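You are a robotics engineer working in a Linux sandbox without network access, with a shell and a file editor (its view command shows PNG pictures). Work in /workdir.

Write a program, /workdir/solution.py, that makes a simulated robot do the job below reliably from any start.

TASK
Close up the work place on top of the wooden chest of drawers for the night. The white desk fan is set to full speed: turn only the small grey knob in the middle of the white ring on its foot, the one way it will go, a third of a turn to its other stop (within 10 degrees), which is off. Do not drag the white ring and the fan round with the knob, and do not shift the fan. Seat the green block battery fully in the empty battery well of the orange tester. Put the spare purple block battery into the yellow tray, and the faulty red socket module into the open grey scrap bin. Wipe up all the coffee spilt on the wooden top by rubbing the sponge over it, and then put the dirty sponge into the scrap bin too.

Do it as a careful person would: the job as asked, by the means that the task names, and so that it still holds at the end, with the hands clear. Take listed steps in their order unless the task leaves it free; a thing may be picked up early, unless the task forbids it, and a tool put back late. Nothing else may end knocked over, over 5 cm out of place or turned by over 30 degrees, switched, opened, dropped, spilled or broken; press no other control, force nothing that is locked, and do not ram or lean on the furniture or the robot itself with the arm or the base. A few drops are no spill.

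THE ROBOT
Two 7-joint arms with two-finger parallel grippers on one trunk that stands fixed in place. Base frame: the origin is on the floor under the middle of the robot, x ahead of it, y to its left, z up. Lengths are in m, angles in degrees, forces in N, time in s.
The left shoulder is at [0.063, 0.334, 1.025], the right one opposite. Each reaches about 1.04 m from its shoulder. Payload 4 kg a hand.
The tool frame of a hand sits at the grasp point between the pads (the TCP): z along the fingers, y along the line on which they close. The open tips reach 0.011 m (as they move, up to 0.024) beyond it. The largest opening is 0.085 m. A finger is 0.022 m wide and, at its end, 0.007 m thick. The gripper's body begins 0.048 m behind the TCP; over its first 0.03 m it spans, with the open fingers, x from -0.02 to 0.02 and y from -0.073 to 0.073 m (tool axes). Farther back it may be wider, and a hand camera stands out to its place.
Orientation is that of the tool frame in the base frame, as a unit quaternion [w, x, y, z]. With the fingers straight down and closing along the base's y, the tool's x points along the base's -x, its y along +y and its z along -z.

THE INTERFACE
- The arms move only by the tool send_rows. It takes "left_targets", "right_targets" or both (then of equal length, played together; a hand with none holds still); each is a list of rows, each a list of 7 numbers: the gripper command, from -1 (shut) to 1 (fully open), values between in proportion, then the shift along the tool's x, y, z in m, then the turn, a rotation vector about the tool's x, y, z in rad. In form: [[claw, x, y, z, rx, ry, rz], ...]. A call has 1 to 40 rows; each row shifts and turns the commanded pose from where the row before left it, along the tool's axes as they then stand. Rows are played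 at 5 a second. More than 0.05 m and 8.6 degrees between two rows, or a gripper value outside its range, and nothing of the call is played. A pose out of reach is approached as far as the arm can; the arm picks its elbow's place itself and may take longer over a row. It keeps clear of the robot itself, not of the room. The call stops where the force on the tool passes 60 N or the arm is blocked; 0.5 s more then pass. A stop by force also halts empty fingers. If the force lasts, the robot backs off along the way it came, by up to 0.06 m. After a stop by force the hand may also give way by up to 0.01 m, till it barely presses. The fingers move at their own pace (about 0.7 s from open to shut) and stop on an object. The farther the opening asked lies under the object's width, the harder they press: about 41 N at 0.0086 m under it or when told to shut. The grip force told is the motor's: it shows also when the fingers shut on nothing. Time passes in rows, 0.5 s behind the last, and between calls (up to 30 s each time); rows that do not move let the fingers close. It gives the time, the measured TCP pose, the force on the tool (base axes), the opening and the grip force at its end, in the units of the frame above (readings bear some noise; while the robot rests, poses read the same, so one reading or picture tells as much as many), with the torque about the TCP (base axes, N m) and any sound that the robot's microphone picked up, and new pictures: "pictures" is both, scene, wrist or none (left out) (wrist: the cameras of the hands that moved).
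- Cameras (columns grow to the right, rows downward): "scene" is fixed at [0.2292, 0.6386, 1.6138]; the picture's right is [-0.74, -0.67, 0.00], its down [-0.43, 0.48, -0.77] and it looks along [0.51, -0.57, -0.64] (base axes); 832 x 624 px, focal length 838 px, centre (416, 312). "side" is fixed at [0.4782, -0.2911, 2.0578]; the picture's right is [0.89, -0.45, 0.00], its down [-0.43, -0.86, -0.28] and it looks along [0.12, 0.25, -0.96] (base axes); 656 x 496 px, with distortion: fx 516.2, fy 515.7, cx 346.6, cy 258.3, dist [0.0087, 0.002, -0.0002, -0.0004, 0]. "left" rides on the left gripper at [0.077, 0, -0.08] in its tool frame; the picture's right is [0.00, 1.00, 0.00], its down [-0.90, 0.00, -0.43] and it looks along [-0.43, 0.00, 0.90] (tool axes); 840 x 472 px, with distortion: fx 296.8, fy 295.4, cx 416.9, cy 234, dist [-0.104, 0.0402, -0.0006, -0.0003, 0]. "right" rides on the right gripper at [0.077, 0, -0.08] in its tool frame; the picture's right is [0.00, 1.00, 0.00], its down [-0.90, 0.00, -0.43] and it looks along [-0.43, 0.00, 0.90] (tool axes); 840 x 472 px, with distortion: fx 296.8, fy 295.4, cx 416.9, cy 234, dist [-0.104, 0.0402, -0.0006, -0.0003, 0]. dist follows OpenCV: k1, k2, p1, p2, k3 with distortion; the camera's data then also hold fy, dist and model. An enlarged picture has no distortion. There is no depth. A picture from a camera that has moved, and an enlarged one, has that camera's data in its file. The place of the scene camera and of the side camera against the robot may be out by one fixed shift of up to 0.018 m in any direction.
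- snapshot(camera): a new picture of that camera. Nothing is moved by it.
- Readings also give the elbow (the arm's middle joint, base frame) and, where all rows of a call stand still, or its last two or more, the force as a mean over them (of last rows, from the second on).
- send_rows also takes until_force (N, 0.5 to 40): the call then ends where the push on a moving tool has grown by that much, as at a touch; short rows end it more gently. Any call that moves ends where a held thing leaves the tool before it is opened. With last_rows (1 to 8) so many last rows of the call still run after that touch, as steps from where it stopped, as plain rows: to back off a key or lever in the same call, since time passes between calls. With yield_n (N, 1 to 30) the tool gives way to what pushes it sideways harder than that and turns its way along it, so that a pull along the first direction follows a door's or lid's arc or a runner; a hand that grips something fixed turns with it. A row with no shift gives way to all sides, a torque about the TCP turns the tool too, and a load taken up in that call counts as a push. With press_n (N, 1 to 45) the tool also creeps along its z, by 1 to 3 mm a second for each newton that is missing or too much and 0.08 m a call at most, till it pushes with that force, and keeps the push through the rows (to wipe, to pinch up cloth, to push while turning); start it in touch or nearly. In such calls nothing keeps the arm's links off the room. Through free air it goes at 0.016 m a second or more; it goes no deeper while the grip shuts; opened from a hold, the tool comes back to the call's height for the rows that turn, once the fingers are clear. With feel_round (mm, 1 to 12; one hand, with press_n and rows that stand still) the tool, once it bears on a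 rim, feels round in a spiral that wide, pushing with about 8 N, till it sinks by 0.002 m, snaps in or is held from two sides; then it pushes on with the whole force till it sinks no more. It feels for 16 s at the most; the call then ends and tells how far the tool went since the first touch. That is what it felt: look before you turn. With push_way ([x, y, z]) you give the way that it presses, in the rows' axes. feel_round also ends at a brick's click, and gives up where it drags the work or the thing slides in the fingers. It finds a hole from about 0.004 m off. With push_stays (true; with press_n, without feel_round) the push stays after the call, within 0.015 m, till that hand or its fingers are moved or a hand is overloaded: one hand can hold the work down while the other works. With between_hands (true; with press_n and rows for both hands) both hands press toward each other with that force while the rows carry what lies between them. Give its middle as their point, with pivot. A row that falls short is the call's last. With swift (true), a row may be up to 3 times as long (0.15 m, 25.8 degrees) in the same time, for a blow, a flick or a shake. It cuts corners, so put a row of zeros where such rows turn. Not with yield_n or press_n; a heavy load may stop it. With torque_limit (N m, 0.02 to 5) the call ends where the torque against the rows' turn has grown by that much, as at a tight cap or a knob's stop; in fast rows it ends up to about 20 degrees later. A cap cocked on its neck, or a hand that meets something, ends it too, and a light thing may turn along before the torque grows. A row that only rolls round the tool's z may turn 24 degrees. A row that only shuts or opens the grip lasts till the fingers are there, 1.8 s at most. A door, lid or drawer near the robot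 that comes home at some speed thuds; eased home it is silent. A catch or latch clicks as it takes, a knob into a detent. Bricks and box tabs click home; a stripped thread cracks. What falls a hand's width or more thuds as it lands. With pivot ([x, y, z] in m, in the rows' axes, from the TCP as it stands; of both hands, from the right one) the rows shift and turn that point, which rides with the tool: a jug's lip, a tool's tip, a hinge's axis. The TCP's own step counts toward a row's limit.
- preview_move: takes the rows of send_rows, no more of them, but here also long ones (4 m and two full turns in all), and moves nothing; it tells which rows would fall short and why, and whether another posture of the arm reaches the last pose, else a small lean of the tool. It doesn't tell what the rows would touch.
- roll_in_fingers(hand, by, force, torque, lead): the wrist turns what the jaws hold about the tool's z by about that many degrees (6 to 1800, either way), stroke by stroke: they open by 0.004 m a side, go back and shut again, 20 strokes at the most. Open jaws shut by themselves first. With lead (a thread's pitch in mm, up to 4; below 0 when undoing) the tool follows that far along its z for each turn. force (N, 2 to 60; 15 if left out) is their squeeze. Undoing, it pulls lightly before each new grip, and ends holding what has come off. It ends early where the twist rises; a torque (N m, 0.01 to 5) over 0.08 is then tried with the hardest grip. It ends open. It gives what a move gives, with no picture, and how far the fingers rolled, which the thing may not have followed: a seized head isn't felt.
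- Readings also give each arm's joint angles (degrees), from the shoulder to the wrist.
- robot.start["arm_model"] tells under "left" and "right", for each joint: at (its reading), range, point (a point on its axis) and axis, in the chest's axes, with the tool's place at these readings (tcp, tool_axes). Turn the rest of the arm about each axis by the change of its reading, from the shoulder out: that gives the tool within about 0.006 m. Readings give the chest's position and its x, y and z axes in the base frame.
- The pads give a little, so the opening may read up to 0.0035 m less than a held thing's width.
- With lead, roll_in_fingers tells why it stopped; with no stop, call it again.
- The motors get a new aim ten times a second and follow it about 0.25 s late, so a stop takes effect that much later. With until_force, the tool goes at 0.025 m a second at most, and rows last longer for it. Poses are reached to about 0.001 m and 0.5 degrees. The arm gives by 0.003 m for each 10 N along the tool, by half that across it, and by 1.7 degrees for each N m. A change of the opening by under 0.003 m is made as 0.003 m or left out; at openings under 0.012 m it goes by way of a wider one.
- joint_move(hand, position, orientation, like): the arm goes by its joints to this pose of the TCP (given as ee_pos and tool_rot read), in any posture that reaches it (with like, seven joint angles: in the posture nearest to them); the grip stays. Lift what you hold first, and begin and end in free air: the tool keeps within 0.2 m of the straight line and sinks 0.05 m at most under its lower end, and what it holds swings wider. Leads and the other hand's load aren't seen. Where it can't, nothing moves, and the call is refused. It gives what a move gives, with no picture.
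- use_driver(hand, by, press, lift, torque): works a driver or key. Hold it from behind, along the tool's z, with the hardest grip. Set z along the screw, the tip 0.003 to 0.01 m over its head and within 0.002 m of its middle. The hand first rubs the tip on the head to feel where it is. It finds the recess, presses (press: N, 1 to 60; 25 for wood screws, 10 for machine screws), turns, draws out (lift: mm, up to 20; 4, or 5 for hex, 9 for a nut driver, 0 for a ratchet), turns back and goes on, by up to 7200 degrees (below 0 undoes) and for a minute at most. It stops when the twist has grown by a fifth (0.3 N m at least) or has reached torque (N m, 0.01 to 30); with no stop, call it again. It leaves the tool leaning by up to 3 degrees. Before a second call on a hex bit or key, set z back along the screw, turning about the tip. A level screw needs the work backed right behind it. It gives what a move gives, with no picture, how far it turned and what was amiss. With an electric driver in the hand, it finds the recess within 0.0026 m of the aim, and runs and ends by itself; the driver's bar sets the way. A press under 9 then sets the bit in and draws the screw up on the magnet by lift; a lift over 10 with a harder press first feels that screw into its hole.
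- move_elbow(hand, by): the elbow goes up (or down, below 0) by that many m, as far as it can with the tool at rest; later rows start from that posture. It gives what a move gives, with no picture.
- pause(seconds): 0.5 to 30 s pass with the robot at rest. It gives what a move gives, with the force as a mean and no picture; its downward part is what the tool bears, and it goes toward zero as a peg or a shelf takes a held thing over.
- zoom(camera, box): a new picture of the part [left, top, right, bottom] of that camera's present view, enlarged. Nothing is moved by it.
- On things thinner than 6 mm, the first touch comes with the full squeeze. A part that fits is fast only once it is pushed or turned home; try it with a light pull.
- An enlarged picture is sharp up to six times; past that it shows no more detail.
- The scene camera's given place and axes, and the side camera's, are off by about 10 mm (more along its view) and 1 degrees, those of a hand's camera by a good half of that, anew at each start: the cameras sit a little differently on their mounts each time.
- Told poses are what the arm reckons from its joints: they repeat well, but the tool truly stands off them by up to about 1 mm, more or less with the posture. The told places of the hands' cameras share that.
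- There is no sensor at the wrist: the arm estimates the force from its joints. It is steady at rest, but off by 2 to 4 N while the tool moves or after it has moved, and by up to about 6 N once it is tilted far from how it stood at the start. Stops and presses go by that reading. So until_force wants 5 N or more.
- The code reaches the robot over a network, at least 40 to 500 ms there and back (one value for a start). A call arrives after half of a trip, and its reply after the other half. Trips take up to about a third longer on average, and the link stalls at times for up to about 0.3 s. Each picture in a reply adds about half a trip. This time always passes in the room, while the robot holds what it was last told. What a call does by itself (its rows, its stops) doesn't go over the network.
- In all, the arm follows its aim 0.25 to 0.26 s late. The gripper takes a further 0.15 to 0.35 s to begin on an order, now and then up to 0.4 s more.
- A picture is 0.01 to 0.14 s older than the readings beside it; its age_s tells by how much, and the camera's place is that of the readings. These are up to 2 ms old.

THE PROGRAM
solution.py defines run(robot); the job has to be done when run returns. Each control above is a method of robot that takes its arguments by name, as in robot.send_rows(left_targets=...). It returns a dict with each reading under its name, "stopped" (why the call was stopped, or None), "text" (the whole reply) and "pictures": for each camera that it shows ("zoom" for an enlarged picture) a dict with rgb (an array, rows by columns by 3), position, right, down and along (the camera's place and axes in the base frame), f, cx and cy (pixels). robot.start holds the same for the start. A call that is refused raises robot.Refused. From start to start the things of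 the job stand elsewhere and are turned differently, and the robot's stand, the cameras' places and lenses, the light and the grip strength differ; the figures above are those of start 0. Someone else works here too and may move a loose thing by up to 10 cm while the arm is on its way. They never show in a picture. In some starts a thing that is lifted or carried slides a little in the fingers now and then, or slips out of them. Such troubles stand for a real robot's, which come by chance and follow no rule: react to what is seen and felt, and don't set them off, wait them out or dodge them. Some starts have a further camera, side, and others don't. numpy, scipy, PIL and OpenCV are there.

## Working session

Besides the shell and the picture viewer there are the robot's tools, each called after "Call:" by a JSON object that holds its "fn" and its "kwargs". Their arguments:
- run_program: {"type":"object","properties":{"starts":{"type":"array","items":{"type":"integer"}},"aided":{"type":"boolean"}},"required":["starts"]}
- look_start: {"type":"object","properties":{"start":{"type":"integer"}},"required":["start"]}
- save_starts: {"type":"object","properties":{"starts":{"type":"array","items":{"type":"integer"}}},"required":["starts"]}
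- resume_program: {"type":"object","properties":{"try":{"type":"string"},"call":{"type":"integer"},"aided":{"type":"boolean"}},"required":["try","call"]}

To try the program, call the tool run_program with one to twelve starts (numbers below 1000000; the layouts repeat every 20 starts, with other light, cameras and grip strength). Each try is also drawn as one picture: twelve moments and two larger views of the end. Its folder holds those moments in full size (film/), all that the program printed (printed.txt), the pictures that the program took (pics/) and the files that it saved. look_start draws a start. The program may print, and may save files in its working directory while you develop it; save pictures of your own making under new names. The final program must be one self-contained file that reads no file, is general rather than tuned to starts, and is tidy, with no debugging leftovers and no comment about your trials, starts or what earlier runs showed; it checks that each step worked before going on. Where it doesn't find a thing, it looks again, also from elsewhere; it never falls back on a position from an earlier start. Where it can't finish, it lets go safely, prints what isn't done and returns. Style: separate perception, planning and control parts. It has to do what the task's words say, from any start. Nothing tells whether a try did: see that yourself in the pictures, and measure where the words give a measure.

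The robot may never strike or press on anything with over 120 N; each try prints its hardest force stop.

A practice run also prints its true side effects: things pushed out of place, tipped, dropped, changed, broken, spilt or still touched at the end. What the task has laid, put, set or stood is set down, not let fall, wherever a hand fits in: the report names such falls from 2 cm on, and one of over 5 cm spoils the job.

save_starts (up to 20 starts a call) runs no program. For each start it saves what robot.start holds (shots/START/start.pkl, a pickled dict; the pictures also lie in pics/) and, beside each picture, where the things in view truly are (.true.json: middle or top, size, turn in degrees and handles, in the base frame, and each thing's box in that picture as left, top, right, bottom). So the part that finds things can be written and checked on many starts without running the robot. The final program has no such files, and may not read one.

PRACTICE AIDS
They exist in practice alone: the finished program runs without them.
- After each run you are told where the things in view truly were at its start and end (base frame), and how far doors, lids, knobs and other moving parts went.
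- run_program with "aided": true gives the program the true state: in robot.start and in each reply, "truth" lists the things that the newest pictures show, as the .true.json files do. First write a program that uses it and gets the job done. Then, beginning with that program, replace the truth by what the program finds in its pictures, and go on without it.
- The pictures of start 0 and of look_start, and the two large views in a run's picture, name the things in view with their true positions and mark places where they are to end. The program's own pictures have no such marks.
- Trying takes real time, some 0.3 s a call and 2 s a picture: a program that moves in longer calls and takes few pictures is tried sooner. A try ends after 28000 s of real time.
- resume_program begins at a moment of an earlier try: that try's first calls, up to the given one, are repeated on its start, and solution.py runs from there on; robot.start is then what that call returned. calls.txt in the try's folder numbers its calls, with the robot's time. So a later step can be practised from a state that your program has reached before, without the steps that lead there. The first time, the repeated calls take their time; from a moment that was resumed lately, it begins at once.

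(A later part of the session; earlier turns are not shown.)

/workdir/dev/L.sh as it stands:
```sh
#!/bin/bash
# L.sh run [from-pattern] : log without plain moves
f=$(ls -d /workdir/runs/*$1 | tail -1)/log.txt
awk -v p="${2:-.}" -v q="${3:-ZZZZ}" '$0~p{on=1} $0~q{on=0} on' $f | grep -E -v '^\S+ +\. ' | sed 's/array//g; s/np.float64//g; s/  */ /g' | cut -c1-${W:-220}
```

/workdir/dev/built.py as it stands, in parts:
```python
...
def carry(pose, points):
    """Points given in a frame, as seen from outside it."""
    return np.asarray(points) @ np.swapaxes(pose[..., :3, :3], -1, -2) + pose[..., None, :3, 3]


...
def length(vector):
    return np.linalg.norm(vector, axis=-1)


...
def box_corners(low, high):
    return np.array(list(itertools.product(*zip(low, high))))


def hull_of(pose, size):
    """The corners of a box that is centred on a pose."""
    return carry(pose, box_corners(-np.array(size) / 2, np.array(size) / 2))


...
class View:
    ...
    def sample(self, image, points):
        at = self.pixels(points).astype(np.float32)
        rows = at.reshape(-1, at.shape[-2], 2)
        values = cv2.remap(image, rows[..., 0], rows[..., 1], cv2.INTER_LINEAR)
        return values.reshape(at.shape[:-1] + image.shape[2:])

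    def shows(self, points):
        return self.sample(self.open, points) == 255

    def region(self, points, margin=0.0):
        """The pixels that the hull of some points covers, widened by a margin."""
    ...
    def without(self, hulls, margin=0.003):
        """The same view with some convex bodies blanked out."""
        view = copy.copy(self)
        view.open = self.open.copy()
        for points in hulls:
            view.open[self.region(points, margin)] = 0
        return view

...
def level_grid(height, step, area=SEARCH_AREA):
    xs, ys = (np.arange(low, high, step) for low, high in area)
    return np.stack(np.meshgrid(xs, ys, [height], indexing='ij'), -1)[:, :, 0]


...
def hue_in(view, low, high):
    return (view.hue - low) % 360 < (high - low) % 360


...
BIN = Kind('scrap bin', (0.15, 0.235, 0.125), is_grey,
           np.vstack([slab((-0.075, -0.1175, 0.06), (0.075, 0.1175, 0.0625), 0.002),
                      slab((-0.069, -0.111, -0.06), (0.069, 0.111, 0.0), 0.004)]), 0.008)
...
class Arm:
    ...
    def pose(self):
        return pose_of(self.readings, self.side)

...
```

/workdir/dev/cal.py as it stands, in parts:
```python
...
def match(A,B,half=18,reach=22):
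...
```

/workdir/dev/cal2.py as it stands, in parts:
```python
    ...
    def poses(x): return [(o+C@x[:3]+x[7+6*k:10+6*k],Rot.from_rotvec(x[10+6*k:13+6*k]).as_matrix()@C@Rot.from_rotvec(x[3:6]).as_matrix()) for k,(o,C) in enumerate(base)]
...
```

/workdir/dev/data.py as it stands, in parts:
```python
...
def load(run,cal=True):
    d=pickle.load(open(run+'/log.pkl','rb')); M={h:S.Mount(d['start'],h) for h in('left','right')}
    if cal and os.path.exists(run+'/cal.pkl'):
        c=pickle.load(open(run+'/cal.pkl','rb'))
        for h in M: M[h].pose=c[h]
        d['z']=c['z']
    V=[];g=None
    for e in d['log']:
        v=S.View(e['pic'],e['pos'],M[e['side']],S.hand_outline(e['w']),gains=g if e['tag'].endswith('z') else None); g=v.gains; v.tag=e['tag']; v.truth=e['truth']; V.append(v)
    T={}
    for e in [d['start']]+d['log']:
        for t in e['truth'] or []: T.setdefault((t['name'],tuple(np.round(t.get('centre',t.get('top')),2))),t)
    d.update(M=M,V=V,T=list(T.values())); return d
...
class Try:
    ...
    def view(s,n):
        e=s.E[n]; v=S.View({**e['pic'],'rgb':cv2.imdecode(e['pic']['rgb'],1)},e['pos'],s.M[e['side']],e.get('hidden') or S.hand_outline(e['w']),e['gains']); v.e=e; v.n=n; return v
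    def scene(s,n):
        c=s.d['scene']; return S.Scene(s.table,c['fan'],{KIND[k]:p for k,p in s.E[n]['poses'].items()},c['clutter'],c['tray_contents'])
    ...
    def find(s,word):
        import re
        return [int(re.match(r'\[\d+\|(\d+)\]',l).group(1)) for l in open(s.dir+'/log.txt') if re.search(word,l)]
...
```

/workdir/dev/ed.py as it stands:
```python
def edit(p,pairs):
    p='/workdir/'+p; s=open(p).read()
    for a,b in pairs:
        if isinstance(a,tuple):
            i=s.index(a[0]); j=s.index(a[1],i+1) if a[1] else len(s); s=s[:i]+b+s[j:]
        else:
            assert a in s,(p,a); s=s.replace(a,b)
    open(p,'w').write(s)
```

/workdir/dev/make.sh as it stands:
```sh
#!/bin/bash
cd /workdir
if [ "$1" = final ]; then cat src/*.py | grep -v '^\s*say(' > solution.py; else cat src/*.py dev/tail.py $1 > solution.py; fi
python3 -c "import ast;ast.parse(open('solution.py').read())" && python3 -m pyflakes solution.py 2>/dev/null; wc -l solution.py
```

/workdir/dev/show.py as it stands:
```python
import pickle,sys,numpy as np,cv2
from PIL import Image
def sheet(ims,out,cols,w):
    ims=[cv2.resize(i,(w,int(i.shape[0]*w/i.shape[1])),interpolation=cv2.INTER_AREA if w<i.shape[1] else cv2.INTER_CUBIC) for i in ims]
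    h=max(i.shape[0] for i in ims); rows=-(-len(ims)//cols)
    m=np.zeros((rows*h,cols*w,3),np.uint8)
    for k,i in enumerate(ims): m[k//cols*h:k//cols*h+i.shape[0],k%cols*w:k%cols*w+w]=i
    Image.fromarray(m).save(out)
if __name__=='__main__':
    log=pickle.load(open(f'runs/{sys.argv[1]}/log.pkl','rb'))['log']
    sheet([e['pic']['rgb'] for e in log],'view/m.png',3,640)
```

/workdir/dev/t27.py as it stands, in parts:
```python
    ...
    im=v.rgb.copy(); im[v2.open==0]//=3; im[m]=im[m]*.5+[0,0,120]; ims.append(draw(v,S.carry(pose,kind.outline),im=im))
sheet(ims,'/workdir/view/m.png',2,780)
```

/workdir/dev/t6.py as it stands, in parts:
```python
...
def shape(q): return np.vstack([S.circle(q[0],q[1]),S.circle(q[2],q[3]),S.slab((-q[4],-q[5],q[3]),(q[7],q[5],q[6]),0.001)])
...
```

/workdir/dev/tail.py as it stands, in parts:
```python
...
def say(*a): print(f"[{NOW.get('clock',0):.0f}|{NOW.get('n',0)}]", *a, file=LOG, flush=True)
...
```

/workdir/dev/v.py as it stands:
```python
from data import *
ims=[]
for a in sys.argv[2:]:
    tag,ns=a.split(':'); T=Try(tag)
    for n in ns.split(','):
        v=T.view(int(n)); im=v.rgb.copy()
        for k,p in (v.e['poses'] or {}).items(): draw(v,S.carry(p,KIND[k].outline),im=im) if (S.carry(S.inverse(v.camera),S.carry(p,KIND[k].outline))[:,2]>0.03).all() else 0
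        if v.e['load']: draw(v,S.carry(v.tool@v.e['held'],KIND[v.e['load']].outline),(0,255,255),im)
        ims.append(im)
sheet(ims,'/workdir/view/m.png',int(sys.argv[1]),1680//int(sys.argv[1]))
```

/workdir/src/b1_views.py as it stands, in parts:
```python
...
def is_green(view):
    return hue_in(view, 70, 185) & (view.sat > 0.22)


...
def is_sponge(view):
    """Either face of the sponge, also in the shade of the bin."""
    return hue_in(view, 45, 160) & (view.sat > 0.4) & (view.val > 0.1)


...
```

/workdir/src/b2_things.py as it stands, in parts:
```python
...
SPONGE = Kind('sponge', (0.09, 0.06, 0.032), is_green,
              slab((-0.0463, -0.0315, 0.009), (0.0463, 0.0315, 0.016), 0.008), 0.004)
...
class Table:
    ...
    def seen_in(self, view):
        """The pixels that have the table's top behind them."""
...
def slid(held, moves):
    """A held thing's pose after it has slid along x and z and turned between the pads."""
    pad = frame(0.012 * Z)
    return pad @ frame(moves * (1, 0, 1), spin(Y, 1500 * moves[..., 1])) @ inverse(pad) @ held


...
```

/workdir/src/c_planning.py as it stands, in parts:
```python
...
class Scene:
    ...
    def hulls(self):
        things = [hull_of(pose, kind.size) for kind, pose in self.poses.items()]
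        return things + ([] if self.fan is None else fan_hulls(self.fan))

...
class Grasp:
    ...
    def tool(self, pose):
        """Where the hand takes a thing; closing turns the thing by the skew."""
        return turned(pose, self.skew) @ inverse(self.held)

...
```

```bash
cd /workdir; ls runs/040_start260 runs/040_start260/film; cat runs/040_*/printed.txt; grep -c "" runs/040_*/log.txt | head -0; grep -h "TROUBLE\|SLIP\|MISSED\|NOTICED\|CLINGS\|TANGLED\|coffee left\|Traceback" runs/040_*/log.txt | cut -c1-110 | sort | uniq -c | sort -k2 | awk '{$1="";print}' | sed 's/^ \[[0-9|]*\]//' | sort | uniq -c; grep -h "release.*fall" runs/040_*/log.txt | sed 's/.*fall //' | sort -n | tail -8 | tr '\n' ' '; grep -h "\] well\|probe" runs/040_*/log.txt | cut -c1-140 | sed 's/array//g'
```

```text
runs/040_start260:
calls.txt
film
film.png
log.pkl
log.txt
pics
printed.txt
solution.py

runs/040_start260/film:
00_0s.png
01_23s.png
02_45s.png
03_67s.png
04_84s.png
05_106s.png
06_133s.png
07_161s.png
08_191s.png
09_235s.png
10_278s.png
11_324s.png
      1  CLINGS
      1  MISSED green battery 0.0464
      1  MISSED green battery 0.0465
      1  MISSED red module 0.0419
      1  MISSED red module 0.0422
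      1  MISSED sponge 0.0739
      4  SLIP green battery
      1  SLIP purple battery
      2  SLIP red module
      1  TROUBLE the sponge was not found
     10  coffee left []
23  28  30  30  30  30  33  38  [137|96] well 0.0 (([ 1.1, -0.8,  0.2]), ([ 0.1, -0.5, -0.2])) [-5.0257 -4.9729 -4.6421 -4.5893]
[154|107] probe [-0.2021 -0.1021] 
[193|115] well 0.0 (([ 1.6, -0.2,  0. ]), ([0. , 0. , 0.2])) [-5.9981 -5.9981 -5.9981 -5.9981]
[213|126] probe [-0.2321 -0.2321] 
[145|98] well 0.0 (([-0.2, -0.6,  0.4]), ([-0.3, -0.1,  0. ])) [-4.7162 -4.6242 -4.5605 -4.4684]
[164|111] probe [-0.1142 -0.3142] 
[148|97] well 0.0 (([ 1.2, -0.6, -0.3]), ([ 0.2, -0.1, -0.2])) [-4.899  -4.8035 -4.7948 -4.6994]
[168|110] probe [-0.2851 -0.4851] 
[164|117] well 0.0 (([1. , 0.3, 0.5]), ([ 0. , -0.8, -0.2])) [-5.3099 -5.2958 -4.6434 -4.6293]
[182|129] probe [-0.3775 -0.3775] 
[144|110] well 0.0 (([ 0.9, -0.6,  1.2]), ([ 0.2, -0.2, -0.1])) [-5.4448 -5.3344 -5.2574 -5.147 ]
[159|121] probe [-0.219 -0.519] 
[213|120] well 0.0 (([1.7, 0. , 1.1]), ([-0.1,  0.1,  0.2])) [-5.4507 -5.405  -5.3511 -5.3055]
[235|131] probe [-0.0991 -0.2991] 
[242|180] well 0.0 (([ 0.9, -0. ,  0.3]), ([ 0.5, -0. , -0.2])) [-5.8022 -5.8014 -5.5942 -5.5934]
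[260|191] probe [-0.2988 -0.2988] 
[172|119] well 0.0 (([ 1.6, -0.5,  0.8]), ([ 0.2, -0. , -0.3])) [-4.7511 -4.7503 -4.6471 -4.6464]
[189|130] probe [0.4255 0.3255] 
[138|96] well 0.0 (([ 1. , -0.8,  0.4]), ([-0.1, -0.6,  0. ])) [-5.8433 -5.7983 -5.3679 -5.3229]
[153|107] probe [-0.4247 -0.4247] 
```

```bash
cd /workdir; grep -l "TROUBLE" runs/040_*/log.txt; grep -l CLINGS runs/040_*/log.txt; f=$(grep -l "TROUBLE" runs/040_*/log.txt); W=140 dev/L.sh $(basename $(dirname $f)) | sed -n '/put the red/,$p' | grep -v "relocate\|seen " | head -70
cat > dev/ends.py <<'E'
import sys,glob,cv2,numpy as np
ims=[]
for d in sorted(glob.glob(f'/workdir/runs/{sys.argv[1]}_*')):
    im=cv2.imread(sorted(glob.glob(d+'/film/*.png'))[-1]); h,w=im.shape[:2]
    im=cv2.resize(im,(400,int(400*h/w)),interpolation=cv2.INTER_AREA); cv2.putText(im,d[-3:],(4,18),0,0.6,(0,0,255),2); ims.append(im)
while len(ims)%4: ims.append(ims[0]*0)
cv2.imwrite('/workdir/view/m.png',np.vstack([np.hstack(ims[i:i+4]) for i in range(0,len(ims),4)]))
E
python3 dev/ends.py 040
```

```text
runs/040_start268/log.txt
runs/040_start260/log.txt
[216|152] ===== put the red module into the scrap bin
[216|152] plan red module IntoBin left w45 p30 sk0 L30 c14 f6 at [0.881 0.143 0.877]
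[252|174] SLIP red module 
[254|177] in bin red module 1.76
[254|177] ===== wipe up the coffee
[254|177] plan sponge ForWiping left w60 p0 sk0 L0 c6 f0 at [0.687 0.093 0.869]
[270|188] strokes 5 0
[277|192] press 0.3 [-0.4, 2.4, 5.0]
[288|199] press 0.2 [0.7, 1.7, 5.0]
[297|205] press 0.1 [-1.5, 2.2, 4.9]
[306|212] press -0.0 [-0.4, 1.8, 4.8]
[315|218] press -0.2 [1.3, 2.5, 5.2]
[322|224] explore 97 0
[322|224] coffee left []
[322|224] ===== put the sponge into the scrap bin
[322|224] plan on IntoBin left w60 p0 sk0 L31 c10 f16 at [0.891 0.167 0.887]
[335|232] search scrap bin 1 (([0.868, 0.155, 0.902]), 99)
[339|236] search scrap bin 2 (([0.868, 0.154, 0.902]), 99)
[352|240] release True (([ 1.6, -0.2, 2.3]), ([-0. , -0.2, 0.1])) fall 16 
[356|245] rides 4738 97.31 115.21
[359|249] rides 9177 29.4 1.32
[360|250] after 
[360|251] in bin sponge 0.18
[364|255] in bin sponge 0.0
[366|258] in bin sponge 0.01
[370|263] search sponge 1 False
[374|268] search sponge 2 False
[377|271] search sponge 3 False
[380|274] search sponge 4 False
[384|278] search sponge 5 False
[388|282] search sponge 6 False
[390|285] search sponge 7 False
[395|289] search sponge 8 False
[399|293] search sponge 9 False
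[405|297] search sponge 10 False
[408|300] search sponge 11 False
[414|304] search sponge 12 False
[418|308] search sponge 13 False
[418|308] TROUBLE the sponge was not found
[418|309] in bin sponge 0.0
[424|314] in bin sponge 1.33
[429|317] real 981 cpu 23
```

View /workdir/view/m.png

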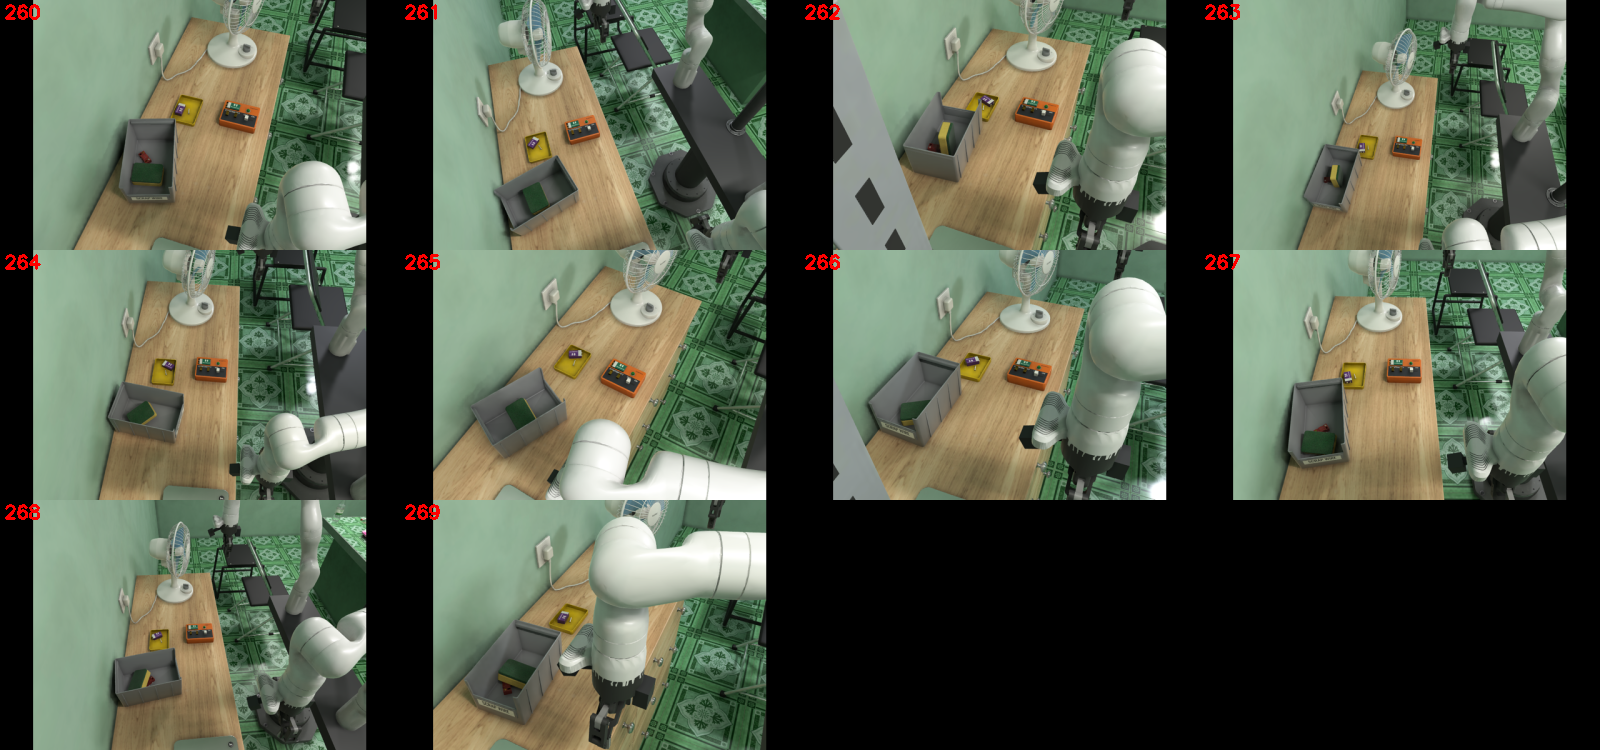

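```bash
cd /workdir; for f in $(grep -l SLIP runs/040_*/log.txt); do echo $f; grep -B4 SLIP $f | cut -c1-150 | grep -v "^--"; done; python3 dev/v.py 2 040_start268:251,255,258,314
```

```text
runs/040_start266/log.txt
[253|142]    . send r 1 [ 0.6055 -0.2322  0.8692] [  50   46   27   95   38   44 -114] [-0.3, -0.5, -2.1] 0.0261 29.4 
[254|143]    . send r 3 [ 0.6064 -0.2324  0.8819] [  50   45   27   95   38   46 -112] [0.3, 0.1, 0.7] 0.0215 4.7 
[256|144]    . send r 3 [ 0.6049 -0.2315  0.8821] [  50   45   27   95   38   46 -112] [0.5, 1.7, -0.3] 0.0177 0.0 STOP stopped in row 1 (right hand):
[257|145]    . send r 1 [ 0.6049 -0.2315  0.8821] [  50   45   27   95   38   46 -112] [0.5, 1.7, -0.3] 0.0177 0.0 
[257|145] SLIP purple battery 
[362|209]    . send l 3 [0.635  0.0372 0.8834] [ 31  52 -21  67  51  69  74] [-0.6, 1.1, -1.2] 0.022 29.3 
[364|210]    . send l 4 [0.6231 0.0273 0.9098] [ 32  50 -22  66  50  72  75] [-2.0, -1.0, -0.5] 0.022 28.8 
[368|212]    . send l 26 [0.7358 0.0931 1.0036] [ 21  45 -18  57  40  64  41] [-1.5, 0.2, -0.6] 0.0116 0.0 STOP stopped in row 12 (left hand): the hel
[369|213]    . send l 1 [0.7357 0.0929 1.0038] [ 21  45 -18  57  40  64  41] [-1.7, 0.7, -0.9] 0.0145 0.0 
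[369|213] SLIP red module 
runs/040_start267/log.txt
[124|73]    . send r 1 [ 0.731  -0.0067  0.8748] [ 23  60 -15  42  20  65 -30] [2.2, 0.4, 1.6] 0.026 27.7 
[126|76]    . send r 3 [ 0.7309 -0.0069  0.8868] [ 24  60 -15  41  20  67 -29] [-0.6, -0.5, -0.9] 0.026 28.4 
[127|77]    . send r 3 [ 0.7227 -0.0069  0.9159] [ 24  57 -15  41  20  69 -29] [1.4, -0.3, 2.9] 0.0155 0.1 STOP stopped in row 3 (right hand): the hel
[128|78]    . send r 1 [ 0.7227 -0.007   0.9158] [ 24  57 -15  41  20  69 -29] [1.4, -0.1, 3.1] 0.0177 0.1 
[128|78] SLIP green battery 
[179|116]    relocate green battery 0.8 (array([ 0.1, -0.4,  0. ]), array([0. , 0. , 0.1]))
[179|116] seen green battery (array([0.598, 0.059, 0.849]), 120)
[181|117]    . send r 1 [0.5967 0.0618 0.8743] [ 44  59  24  45 -21  80 -87] [0.0, -0.1, 0.4] 0.026 28.4 
[183|120]    . send r 3 [0.5966 0.0615 0.8856] [ 44  58  24  44 -21  81 -88] [1.9, 0.1, 1.0] 0.026 0.1 
[183|120] SLIP green battery 
[200|137] seen green battery (array([0.597, 0.059, 0.849]), 122)
[202|138]    . send r 1 [0.5959 0.059  0.8737] [ 44  58  24  46 -20  79 -85] [0.0, 0.0, 2.0] 0.026 28.0 
[204|141]    . send r 3 [0.5954 0.0589 0.8853] [ 44  58  24  44 -20  81 -86] [0.2, 0.0, -1.1] 0.0152 0.0 STOP stopped in row 3 (right hand): the held 
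[205|142]    . send r 1 [0.5954 0.059  0.8853] [ 44  58  24  44 -20  81 -86] [0.1, 0.0, -1.0] 0.0177 0.0 
[205|142] SLIP green battery 
runs/040_start268/log.txt
[129|77]    . send r 1 [ 0.6563 -0.2348  0.8732] [  5  49  -8  64   6  68 150] [-0.7, 0.0, 1.7] 0.0259 30.7 
[131|80]    . send r 3 [ 0.6565 -0.235   0.8854] [  5  48  -8  63   6  69 150] [0.2, -1.1, -0.1] 0.0259 30.9 
[133|81]    . send r 4 [ 0.6563 -0.2353  0.9149] [  5  47  -9  61   6  73 151] [-0.1, -0.2, -0.1] 0.018 0.1 STOP stopped in row 4 (right hand): the he
[134|82]    . send r 1 [ 0.6563 -0.2353  0.915 ] [  5  47  -9  61   6  73 151] [0.1, 0.0, 0.1] 0.018 0.1 
[134|82] SLIP green battery 
[242|170] seen scrap bin (array([0.868, 0.156, 0.902]), 99)
[245|172]    . send l 7 [0.8752 0.145  1.0168] [ 10  65 -13  10   9  76  26] [-1.0, 0.8, -1.3] 0.0448 31.4 
[250|173]    . send l 36 [0.8791 0.1435 0.9218] [  8  64 -13  31   9  56  24] [-1.2, 2.7, -0.9] 0.0344 0.1 STOP stopped in row 25 (left hand): the hel
[252|174]    . send l 1 [0.879  0.1444 0.9207] [  8  64 -13  32   9  56  24] [-1.3, 2.4, -0.9] 0.0373 0.0 
[252|174] SLIP red module 
```

View /workdir/view/m.png

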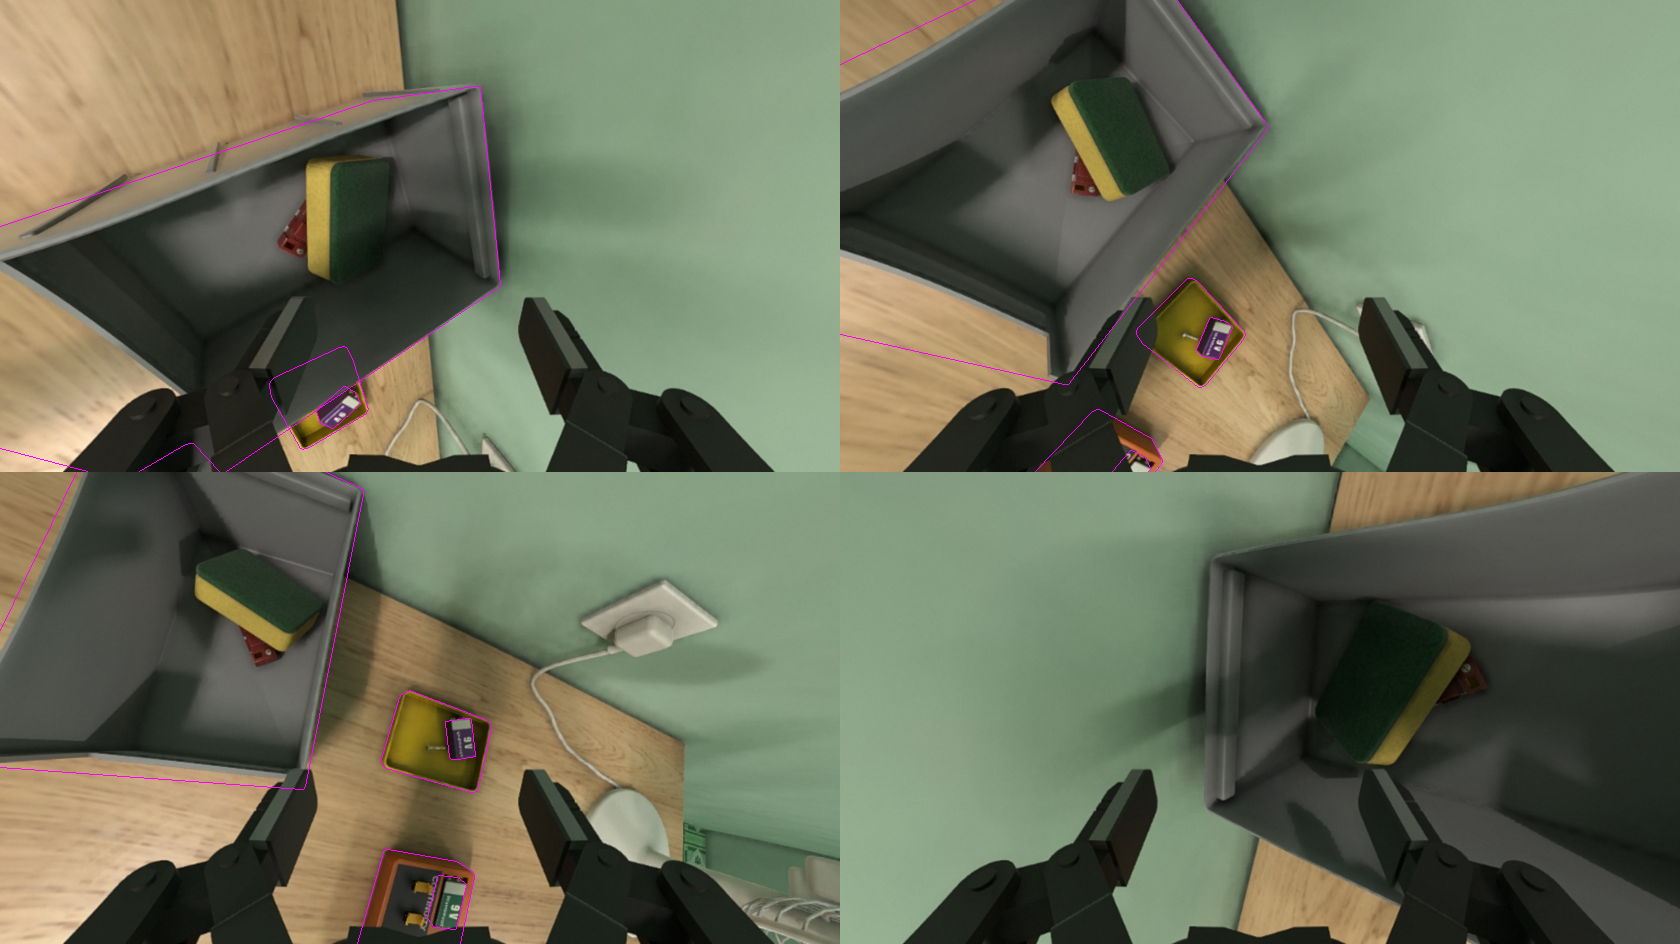

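```bash
cd /workdir; grep -n "gains" src/b1_views.py; sed -n '/^def white_balance/,/^$/p;/^def hue_in/,/^# ----/p' src/b1_views.py | head -90; cd dev; cat > t35.py <<'E'
from data import *
T=Try('040_start268')
for n,(g,y) in {251:((360,220),(316,220)),255:((275,135),(240,140)),258:((270,115),(240,140)),314:((540,200),(590,220))}.items():
    v=T.view(n); print(n,v.gains.round(2),[(int(v.hue[p[1],p[0]]),round(float(v.sat[p[1],p[0]]),2),round(float(v.val[p[1],p[0]]),2)) for p in (g,y)], S.is_sponge(v).sum())
E
python3 t35.py
```

```text
34:    def __init__(self, picture, position, mount, hidden, gains=None):
42:        self.gains = self._balance() if gains is None else gains
43:        self.colour = cv2.GaussianBlur(self.rgb.astype(np.float32), (0, 0), 0.6) * self.gains
def hue_in(view, low, high):
    return (view.hue - low) % 360 < (high - low) % 360


def is_wood(view):
    least = np.clip(0.62 - 0.6 * view.val, 0.12, 0.32)
    return hue_in(view, 22, 55) & (view.sat > least) & (view.sat < 0.6)


def is_coffee(view):
    return hue_in(view, 14, 38) & (view.sat > 0.6) & (view.val < 0.62)


def is_orange(view):
    return hue_in(view, 16, 32) & (view.sat > 0.6)


def is_yellow(view):
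    return hue_in(view, 41, 64) & (view.sat > 0.66)


def is_red(view):
    return hue_in(view, -25, 19) & (view.sat > 0.3)


def is_green(view):
    return hue_in(view, 70, 185) & (view.sat > 0.22)


def is_foam(view):
    return hue_in(view, 42, 75) & (view.sat > 0.55) | is_green(view)


def is_sponge(view):
    """Either face of the sponge, also in the shade of the bin."""
    return hue_in(view, 45, 160) & (view.sat > 0.4) & (view.val > 0.1)


def is_blue_green(view):
    return hue_in(view, 108, 185) & (view.sat > 0.2)


def is_purple(view):
    return hue_in(view, 245, 358) & (view.sat > 0.18) & (view.sat < 0.62 + (view.hue < 330))


def is_black(view):
    return (view.sat < 0.4) & (view.val < 0.45)


def is_white(view):
    return (view.sat < 0.24) & (view.val > 0.45)


def is_grey(view):
    wall = hue_in(view, 80, 150) & (view.sat > 0.11) & (view.val > 0.33)
    grey = (view.sat < 0.3) & (view.val < 0.75) & ~wall
    return cv2.morphologyEx(grey.astype(np.uint8), cv2.MORPH_OPEN, disc(2)) > 0
251 [1.08 1.05 1.06] [(113, 0.3, 0.21), (44, 0.61, 0.8)] 2075
255 [1.15 1.11 1.13] [(117, 0.34, 0.22), (43, 0.6, 0.8)] 4816
258 [1.28 1.23 1.28] [(116, 0.28, 0.25), (43, 0.61, 0.83)] 6876
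314 [1.11 1.09 1.12] [(127, 0.56, 0.11), (54, 0.62, 0.27)] 10494
```

```bash
cd /workdir/dev; cat > t36.py <<'E'
from data import *
import re
def area(view,pose,col):
    half=np.array(S.BIN.size)/2
    o,b=(view.region(S.carry(pose,S.box_corners((*-half[:2],lo),(*half[:2],hi)))) for lo,hi in ((half[2],half[2]),(-half[2],0.0)))
    px=cv2.erode((o&b&col&(view.open>0)).astype(np.uint8),np.ones((3,3))).sum()
    return px*(S.length(pose[:3,3]-half[2]*S.Z-view.eye)/view.focal[0])**2/(0.06*0.032)
H=S.hue_in
tests={'old':S.is_sponge,
 'y40':lambda v:(H(v,40,45)&(v.sat>0.52)|H(v,45,160)&(v.sat>0.4))&(v.val>0.1),
 'y40g26':lambda v:(H(v,40,75)&(v.sat>0.5)|H(v,75,160)&(v.sat>0.26))&(v.val>0.1),
 'prod':lambda v:H(v,40,75)&(v.sat>0.5)&(v.val>0.1)|H(v,75,160)&(v.sat*v.val>0.05)&(v.sat>0.25)}
R={0:[],1:[]}
for d in sorted(glob.glob('/workdir/runs/0[34][0-9]_*')+glob.glob('/workdir/runs/02[89]_*')):
    if not os.path.exists(d+'/log.pkl') or d.split('/')[-1][:3] in ('030','031','032','033','034','035','036','037','039'): continue
    try: T=Try(d.split('/')[-1])
    except Exception as e: continue
    for k,w in ((0,'in bin red'),(1,'in bin sponge')):
        for n in T.find(w):
            if n in T.E and T.E[n]['poses'] and 'scrap bin' in T.E[n]['poses']:
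                v=T.view(n); R[k].append([area(v,T.E[n]['poses']['scrap bin'],f(v)) for f in tests.values()]+[int(d[-3:]),n])
for k in R:
    a=np.array(R[k]); print(k,len(a),list(tests))
    for j in range(len(tests)): print('  ',np.sort(a[:,j])[::-1][:8].round(2) if k==0 else np.sort(a[:,j])[:12].round(2))
    print(a[np.argsort(-a[:,3])[:3]].round(2) if k==0 else a[np.argsort(a[:,3])[:4]].round(2))
E
python3 t36.py
```

```text
0 32 ['old', 'y40', 'y40g26', 'prod']
   [0. 0. 0. 0. 0. 0. 0. 0.]
   [0.01 0.   0.   0.   0.   0.   0.   0.  ]
   [0.01 0.   0.   0.   0.   0.   0.   0.  ]
   [0.01 0.   0.   0.   0.   0.   0.   0.  ]
[[  0.     0.01   0.01   0.01 229.   176.  ]
 [  0.     0.     0.     0.   238.   163.  ]
 [  0.     0.     0.     0.   268.   177.  ]]
1 36 ['old', 'y40', 'y40g26', 'prod']
   [0.   0.   0.01 0.18 0.37 0.59 0.62 0.68 0.89 1.09 1.11 1.12]
   [0.   0.37 0.59 0.62 0.69 0.94 1.1  1.13 1.2  1.24 1.26 1.28]
   [0.   0.65 1.44 1.72 1.9  2.32 2.42 2.84 2.89 3.44 3.44 3.47]
   [0.   0.65 1.56 1.76 2.23 2.37 2.45 2.85 2.88 3.03 3.47 3.49]
[[  0.     0.     0.     0.   268.   309.  ]
 [  0.68   0.69   0.65   0.65 242.   244.  ]
 [  1.33   1.33   1.44   1.56 268.   314.  ]
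 [  1.67   1.67   1.72   1.76 254.   255.  ]]
```

```bash
cd /workdir; sed -n '/^def sponge_rides_along/,/^def find_held/p' src/b2_things.py | tail -12; grep -h "rides" runs/040_*/log.txt runs/038_*/log.txt | awk '{r=$5/($4+0.001); if (r>0.5) print $0, r}'; grep -B3 -A8 CLINGS runs/040_start260/log.txt | cut -c1-120; cd dev; cat > t37.py <<'E'
from data import *
for d in sorted(glob.glob('/workdir/runs/040_*')):
    T=Try(d.split('/')[-1]); ns=sorted(T.E); sc=T.scene(ns[-1]); out=[]
    first=[n for n in ns if T.E[n]['poses']][0]; hulls=T.scene(first).hulls()+[S.hull_of(*b) for b in sc.clutter]
    a=b=t=0; fo=[]
    for n in ns[:8]:
        v=T.view(n); w=v.without(hulls,0.01); m=T.table.seen_in(v)&(w.open>0)
        a+=(S.hue_in(v,42,75)&(v.sat>0.55)&m).sum(); b+=(S.hue_in(v,40,75)&(v.sat>0.55)&m).sum(); t+=m.sum()
        sp=T.scene(first).poses[S.SPONGE]; r=v.region(S.hull_of(sp,S.SPONGE.size))&(v.open>0)&S.hue_in(v,36,70)&(v.sat>0.55)
        fo+=list(v.hue[r])
    print(T.name,a,b,t,np.percentile(fo,[5,25,50]).round(1) if fo else None)
E
python3 t37.py
```

```text
                       for view in (before, after))
    say('   rides', shown.sum(), round(riding, 2), round(staying, 2))
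    return staying > 2 * riding + 1e-4 * shown.sum()


def slid(held, moves):
    """A held thing's pose after it has slid along x and z and turned between the pads."""
    pad = frame(0.012 * Z)
    return pad @ frame(moves * (1, 0, 1), spin(Y, 1500 * moves[..., 1])) @ inverse(pad) @ held


def find_held(kind, before, held, view):
[300|204]    rides 6594 0.61 0.47 0.769231
[304|208]    rides 10325 6.64 19.98 3.00858
[312|215]    rides 6575 0.81 0.59 0.727497
[473|291]    rides 3833 44.71 49.24 1.10129
[416|275]    rides 7481 0.34 0.3 0.879765
[401|260]    rides 3838 0.17 0.12 0.701754
[573|322]    rides 7702 1.03 0.72 0.698351
[419|291]    rides 4048 96.03 99.24 1.03342
[356|245]    rides 4738 97.31 115.21 1.18394
[372|225]    rides 6783 0.75 0.63 0.838881
[349|237]    rides 7604 0.26 0.14 0.536398
[452|289]    rides 7632 0.3 0.26 0.863787
[405|269]    rides 5797 61.42 127.25 2.07177
[413|277]    rides 5786 46.78 50.02 1.06924
[337|248]    rides 7752 0.23 0.25 1.08225
[340|252]    rides 3090 0.1 0.12 1.18812
[301|218]    rides 7148 25.46 26.09 1.0247
[302|205]    . send l 7 [0.8391 0.2023 1.0159] [ 10  61  -8  15  12  82 146] [0.6, 0.0, -1.8] 0.0852 0.1 
[304|207]    . send l 2 [0.8358 0.2034 1.0306] [ 10  62  -8  12  12  85 147] [0.5, 0.1, -2.1] 0.0852 0.0 
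[304|208]    rides 10325 6.64 19.98
[304|208] CLINGS 
[306|209]    . send l 8 [0.8629 0.1982 0.9234] [ 10  66  -8  21  12  71 145] [0.3, -1.0, 0.3] 0.0852 0.3 
[308|210]    . send l 1 [0.8627 0.1983 0.9264] [ 10  66  -8  22  12  71 145] [-0.6, -0.5, 2.2] 0.0 33.4 
[310|211]    . send l 1 [0.8629 0.1984 0.9226] [ 10  67  -8  20  12  72 145] [1.2, -0.1, 1.1] 0.0848 0.1 
[311|212]    . send l 2 [0.8664 0.1972 0.9072] [ 10  68  -8  20  12  70 145] [-0.3, -0.9, 0.1] 0.0848 0.1 
[312|214]    . send l 2 [0.8625 0.1982 0.9234] [ 10  66  -8  21  12  72 145] [-0.8, -1.2, -0.4] 0.0848 0.1 
[312|215]    rides 6575 0.81 0.59
[315|216]    . send l 7 [0.8391 0.2026 1.0158] [ 10  62  -8  14  12  83 146] [-0.4, 0.8, 0.7] 0.0848 0.1 
[316|218]    . send l 2 [0.8351 0.2043 1.0316] [ 10  62  -8  11  12  86 146] [0.8, -0.6, 0.6] 0.0848 0.1 
040_start260 80 138 737448 [40.7 42.9 43.7]
040_start261 26 30 712188 [39.7 41.4 42.3]
040_start262 12 29 647265 [39.9 42.1 43.8]
040_start263 97 164 803300 [40.1 42.3 43.2]
040_start264 45 73 719393 [43.  44.7 45.7]
040_start265 145 228 754443 [39.3 42.2 43.6]
040_start266 0 6 693837 [42.3 43.8 44.6]
040_start267 27 47 726496 [40.7 42.6 43.5]
040_start268 52 85 701342 [41.  42.8 43.6]
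040_start269 0 1 652354 [41.2 43.3 44.4]
```

```bash
cd /workdir/dev; python3 - <<'E'
from ed import edit
edit('src/b1_views.py',[
("return hue_in(view, 42, 75) & (view.sat > 0.55) | is_green(view)","return hue_in(view, 39, 75) & (view.sat > 0.55) | is_green(view)"),
("    return hue_in(view, 45, 160) & (view.sat > 0.4) & (view.val > 0.1)",
 "    return (hue_in(view, 40, 75) & (view.sat > 0.5) | hue_in(view, 75, 160) & (view.sat > 0.26)) & (view.val > 0.1)"),
])
E
grep -n "is_sponge\|is_foam" ../src/*.py; cd ..; python3 dev/v.py 2 040_start260:204,208
```

```text
../src/b1_views.py:266:def is_foam(view):
../src/b1_views.py:270:def is_sponge(view):
../src/b2_things.py:71:OVERTURNED_SPONGE = replace(SPONGE, colour=is_foam, outline=slab((-0.046, -0.031, -0.016), (0.046, 0.031, 0.016), 0.008))
../src/b2_things.py:388:    coloured = is_red(view) & (view.sat > 0.4) & (view.val > 0.1) if kind is MODULE else is_sponge(view)
```

View /workdir/view/m.png

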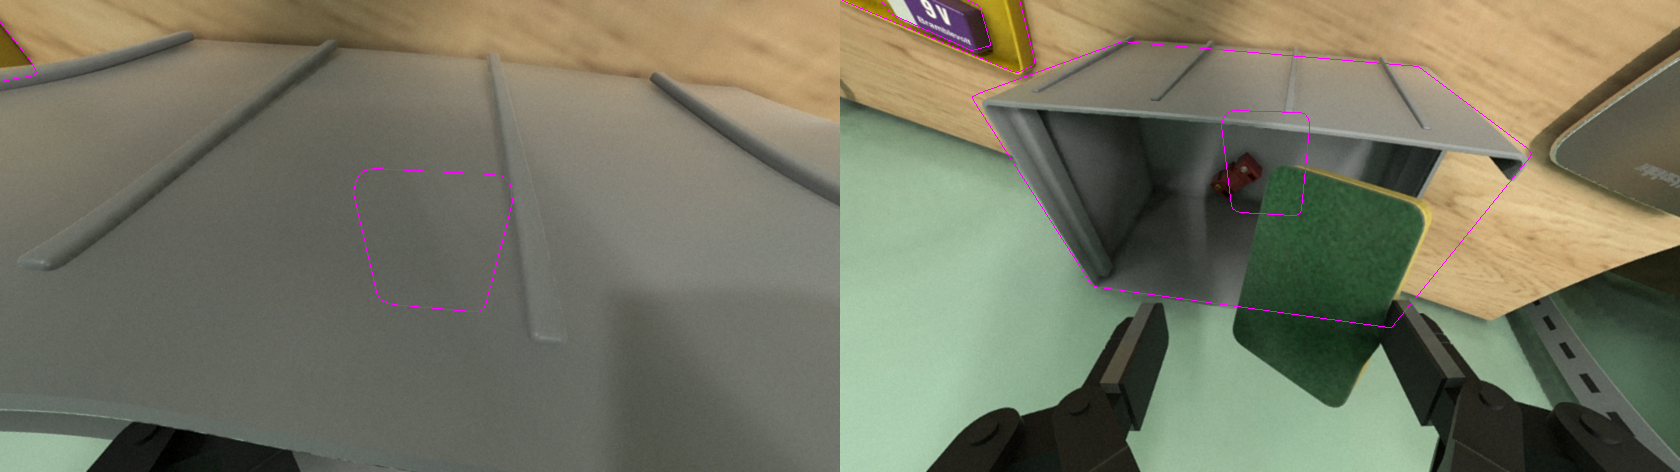

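```bash
cd /workdir; sed -n '/^def sponge_rides_along/,/^def slid/p' src/b2_things.py; cd dev; cat > t38.py <<'E'
from data import *
import re
rows=[];ims=[]
for d in sorted(glob.glob('/workdir/runs/03[3-8]_*')+glob.glob('/workdir/runs/040_*')):
    if not os.path.exists(d+'/log.pkl'): continue
    try: T=Try(d.split('/')[-1])
    except Exception: continue
    for l in open(d+'/log.txt'):
        m=re.match(r'\[\d+\|(\d+)\]\s+rides (\d+) ([\d.]+) ([\d.]+)',l)
        if m and int(m[1]) in T.E:
            n=int(m[1]); r,s=float(m[3]),float(m[4]); ns=[k for k in sorted(T.E) if k<n]
            if max(r,s)>5 and s/r>0.3:
                a,b=T.view(ns[-1]),T.view(n); print(len(ims),T.name,n,r,s,round(b.tool[2,3],3))
                im=cv2.resize(np.hstack([a.rgb[:,200:640],b.rgb[:,200:640]]),None,fx=0.45,fy=0.45,interpolation=cv2.INTER_AREA); cv2.putText(im,f'{len(ims)} {s/r:.1f}',(4,18),0,0.6,(255,0,0),2); ims.append(im)
while len(ims)%4: ims.append(ims[0]*0)
cv2.imwrite('/workdir/view/m.png',np.vstack([np.hstack(ims[i:i+4]) for i in range(0,len(ims),4)])[...,::-1])
E
python3 t38.py
```

```text
def sponge_rides_along(before, after, resting):
    """Whether the sponge has moved with the camera between two views, rather than staying where it should rest."""
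    points = resting + level_grid(0.0, 0.002, ((-0.16, 0.16), (-0.16, 0.16)))
    by_fingers = before.region(carry(before.tool, box_corners((-0.06, -0.04, 0.015), (0.06, 0.04, 0.05))))
    shown = before.shows(points) & after.shows(points) & (before.sample(by_fingers.astype(np.uint8), points) > 0)
    first, second = (gaussian_filter(np.log((view.colour[..., 1] + 10) / (view.colour[..., 2] + 10)), 2.0)
                     for view in (before, after))
    riding, staying = (np.square(before.sample(first, points) - view.sample(second, points))[shown].sum()
                       for view in (before, after))
    say('   rides', shown.sum(), round(riding, 2), round(staying, 2))
    return staying > 2 * riding + 1e-4 * shown.sum()


def slid(held, moves):
0 038_start247 237 12.41 5.24 0.909
1 038_start247 269 61.42 127.25 0.949
2 038_start247 277 46.78 50.02 0.948
3 038_start256 218 25.46 26.09 0.932
4 040_start260 208 6.64 19.98 1.031
5 040_start261 291 44.71 49.24 0.915
6 040_start267 291 96.03 99.24 0.942
7 040_start268 245 97.31 115.21 0.919
```

View /workdir/view/m.png

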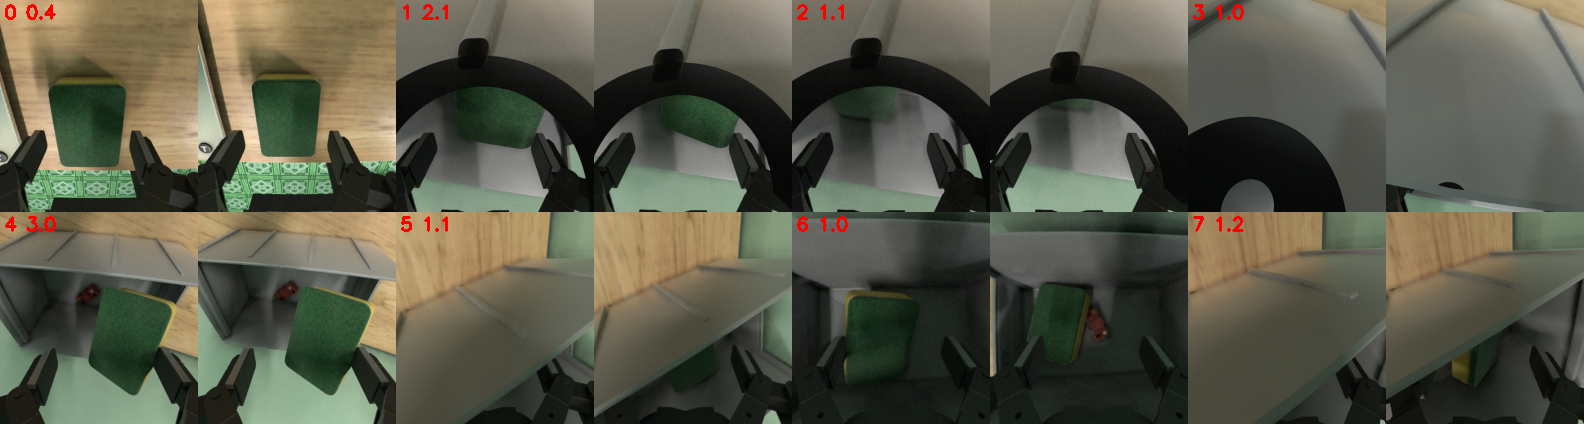

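```bash
cd /workdir/dev; cat > t39.py <<'E'
from data import *
import re
out=[]
for d in sorted(glob.glob('/workdir/runs/038_*')+glob.glob('/workdir/runs/040_*')):
    T=Try(d.split('/')[-1])
    for l in open(d+'/log.txt'):
        m=re.match(r'\[\d+\|(\d+)\]\s+rides (\d+) ([\d.]+) ([\d.]+)',l)
        if m and int(m[1]) in T.E:
            n=int(m[1]); v=T.view(n); rest=T.E[n]['poses']['sponge'][:3,3].copy(); rest[2]=0.875
            near=v.region(S.carry(v.tool,S.box_corners((-0.06,-0.05,0.015),(0.06,0.05,0.05))))
            col=S.is_sponge(v)&(v.open>0)&near
            col2=col&((v.val<0.5)|(v.sat>0.4))
            sc=(S.length(rest-v.eye)/v.focal[0])**2/0.0054
            out.append((round(col.sum()*sc,2),round(col2.sum()*sc,2),T.name,n,round(v.tool[2,3],3)))
for o in sorted(out)[::-1][:10]: print(o)
print(len(out))
E
python3 t39.py; ls ../runs/03[3-7]*/ | head -20; grep -h rides ../runs/03[3-7]*/log.txt
```

```text
(np.float64(3.63), np.float64(3.63), '040_start260', 208, np.float64(1.031))
(np.float64(1.41), np.float64(1.41), '040_start264', 241, np.float64(1.026))
(np.float64(1.34), np.float64(1.34), '038_start244', 221, np.float64(1.027))
(np.float64(1.31), np.float64(1.31), '038_start253', 254, np.float64(1.027))
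(np.float64(1.25), np.float64(1.25), '040_start267', 295, np.float64(1.042))
(np.float64(1.23), np.float64(1.23), '038_start244', 217, np.float64(0.922))
(np.float64(1.21), np.float64(1.21), '038_start255', 256, np.float64(1.028))
(np.float64(1.21), np.float64(1.04), '038_start247', 237, np.float64(0.909))
(np.float64(1.2), np.float64(1.2), '040_start261', 295, np.float64(1.022))
(np.float64(1.19), np.float64(1.19), '040_start265', 261, np.float64(1.02))
67
../runs/033_start220/:
calls.txt
film
film.png
log.pkl
log.txt
pics
printed.txt
solution.py

../runs/034_start220/:
calls.txt
film
film.png
log.pkl
log.txt
pics
printed.txt
solution.py

[338|6]    rides 0 0
[342|10]    rides 764 1793
[350|18]    rides 0 0
[354|22]    rides 711 405
```

```bash
cd /workdir/dev; python3 - <<'E'
from ed import edit
edit('src/b2_things.py',[
(("def sponge_rides_along(","def slid("),'''def sponge_rides_along(before, after, resting):
    """Whether the sponge has come up with the hand: it looks too large, or keeps its place in two views."""
    by_fingers = before.region(carry(before.tool, box_corners((-0.06, -0.045, 0.015), (0.06, 0.045, 0.05))))
    area = (is_sponge(after) & by_fingers & (after.open > 0)).sum() * (length(resting - after.eye) / after.focal[0]) ** 2
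    points = resting + level_grid(0.0, 0.002, ((-0.16, 0.16), (-0.16, 0.16)))
    shown = before.shows(points) & after.shows(points) & (before.sample(by_fingers.astype(np.uint8), points) > 0)
    first, second = (gaussian_filter(np.log((view.colour[..., 1] + 10) / (view.colour[..., 2] + 10)), 2.0)
                     for view in (before, after))
    riding, staying = (np.square(before.sample(first, points) - view.sample(second, points))[shown].sum()
                       for view in (before, after))
    say('   rides', shown.sum(), round(riding, 2), round(staying, 2), round(area / 0.0054, 2))
    return area > 2.2 * SPONGE.size[0] * SPONGE.size[1] or staying > 2 * riding + 1e-4 * shown.sum()


'''),
])
E
cd ..; dev/make.sh
```

```text
2579 solution.py
```

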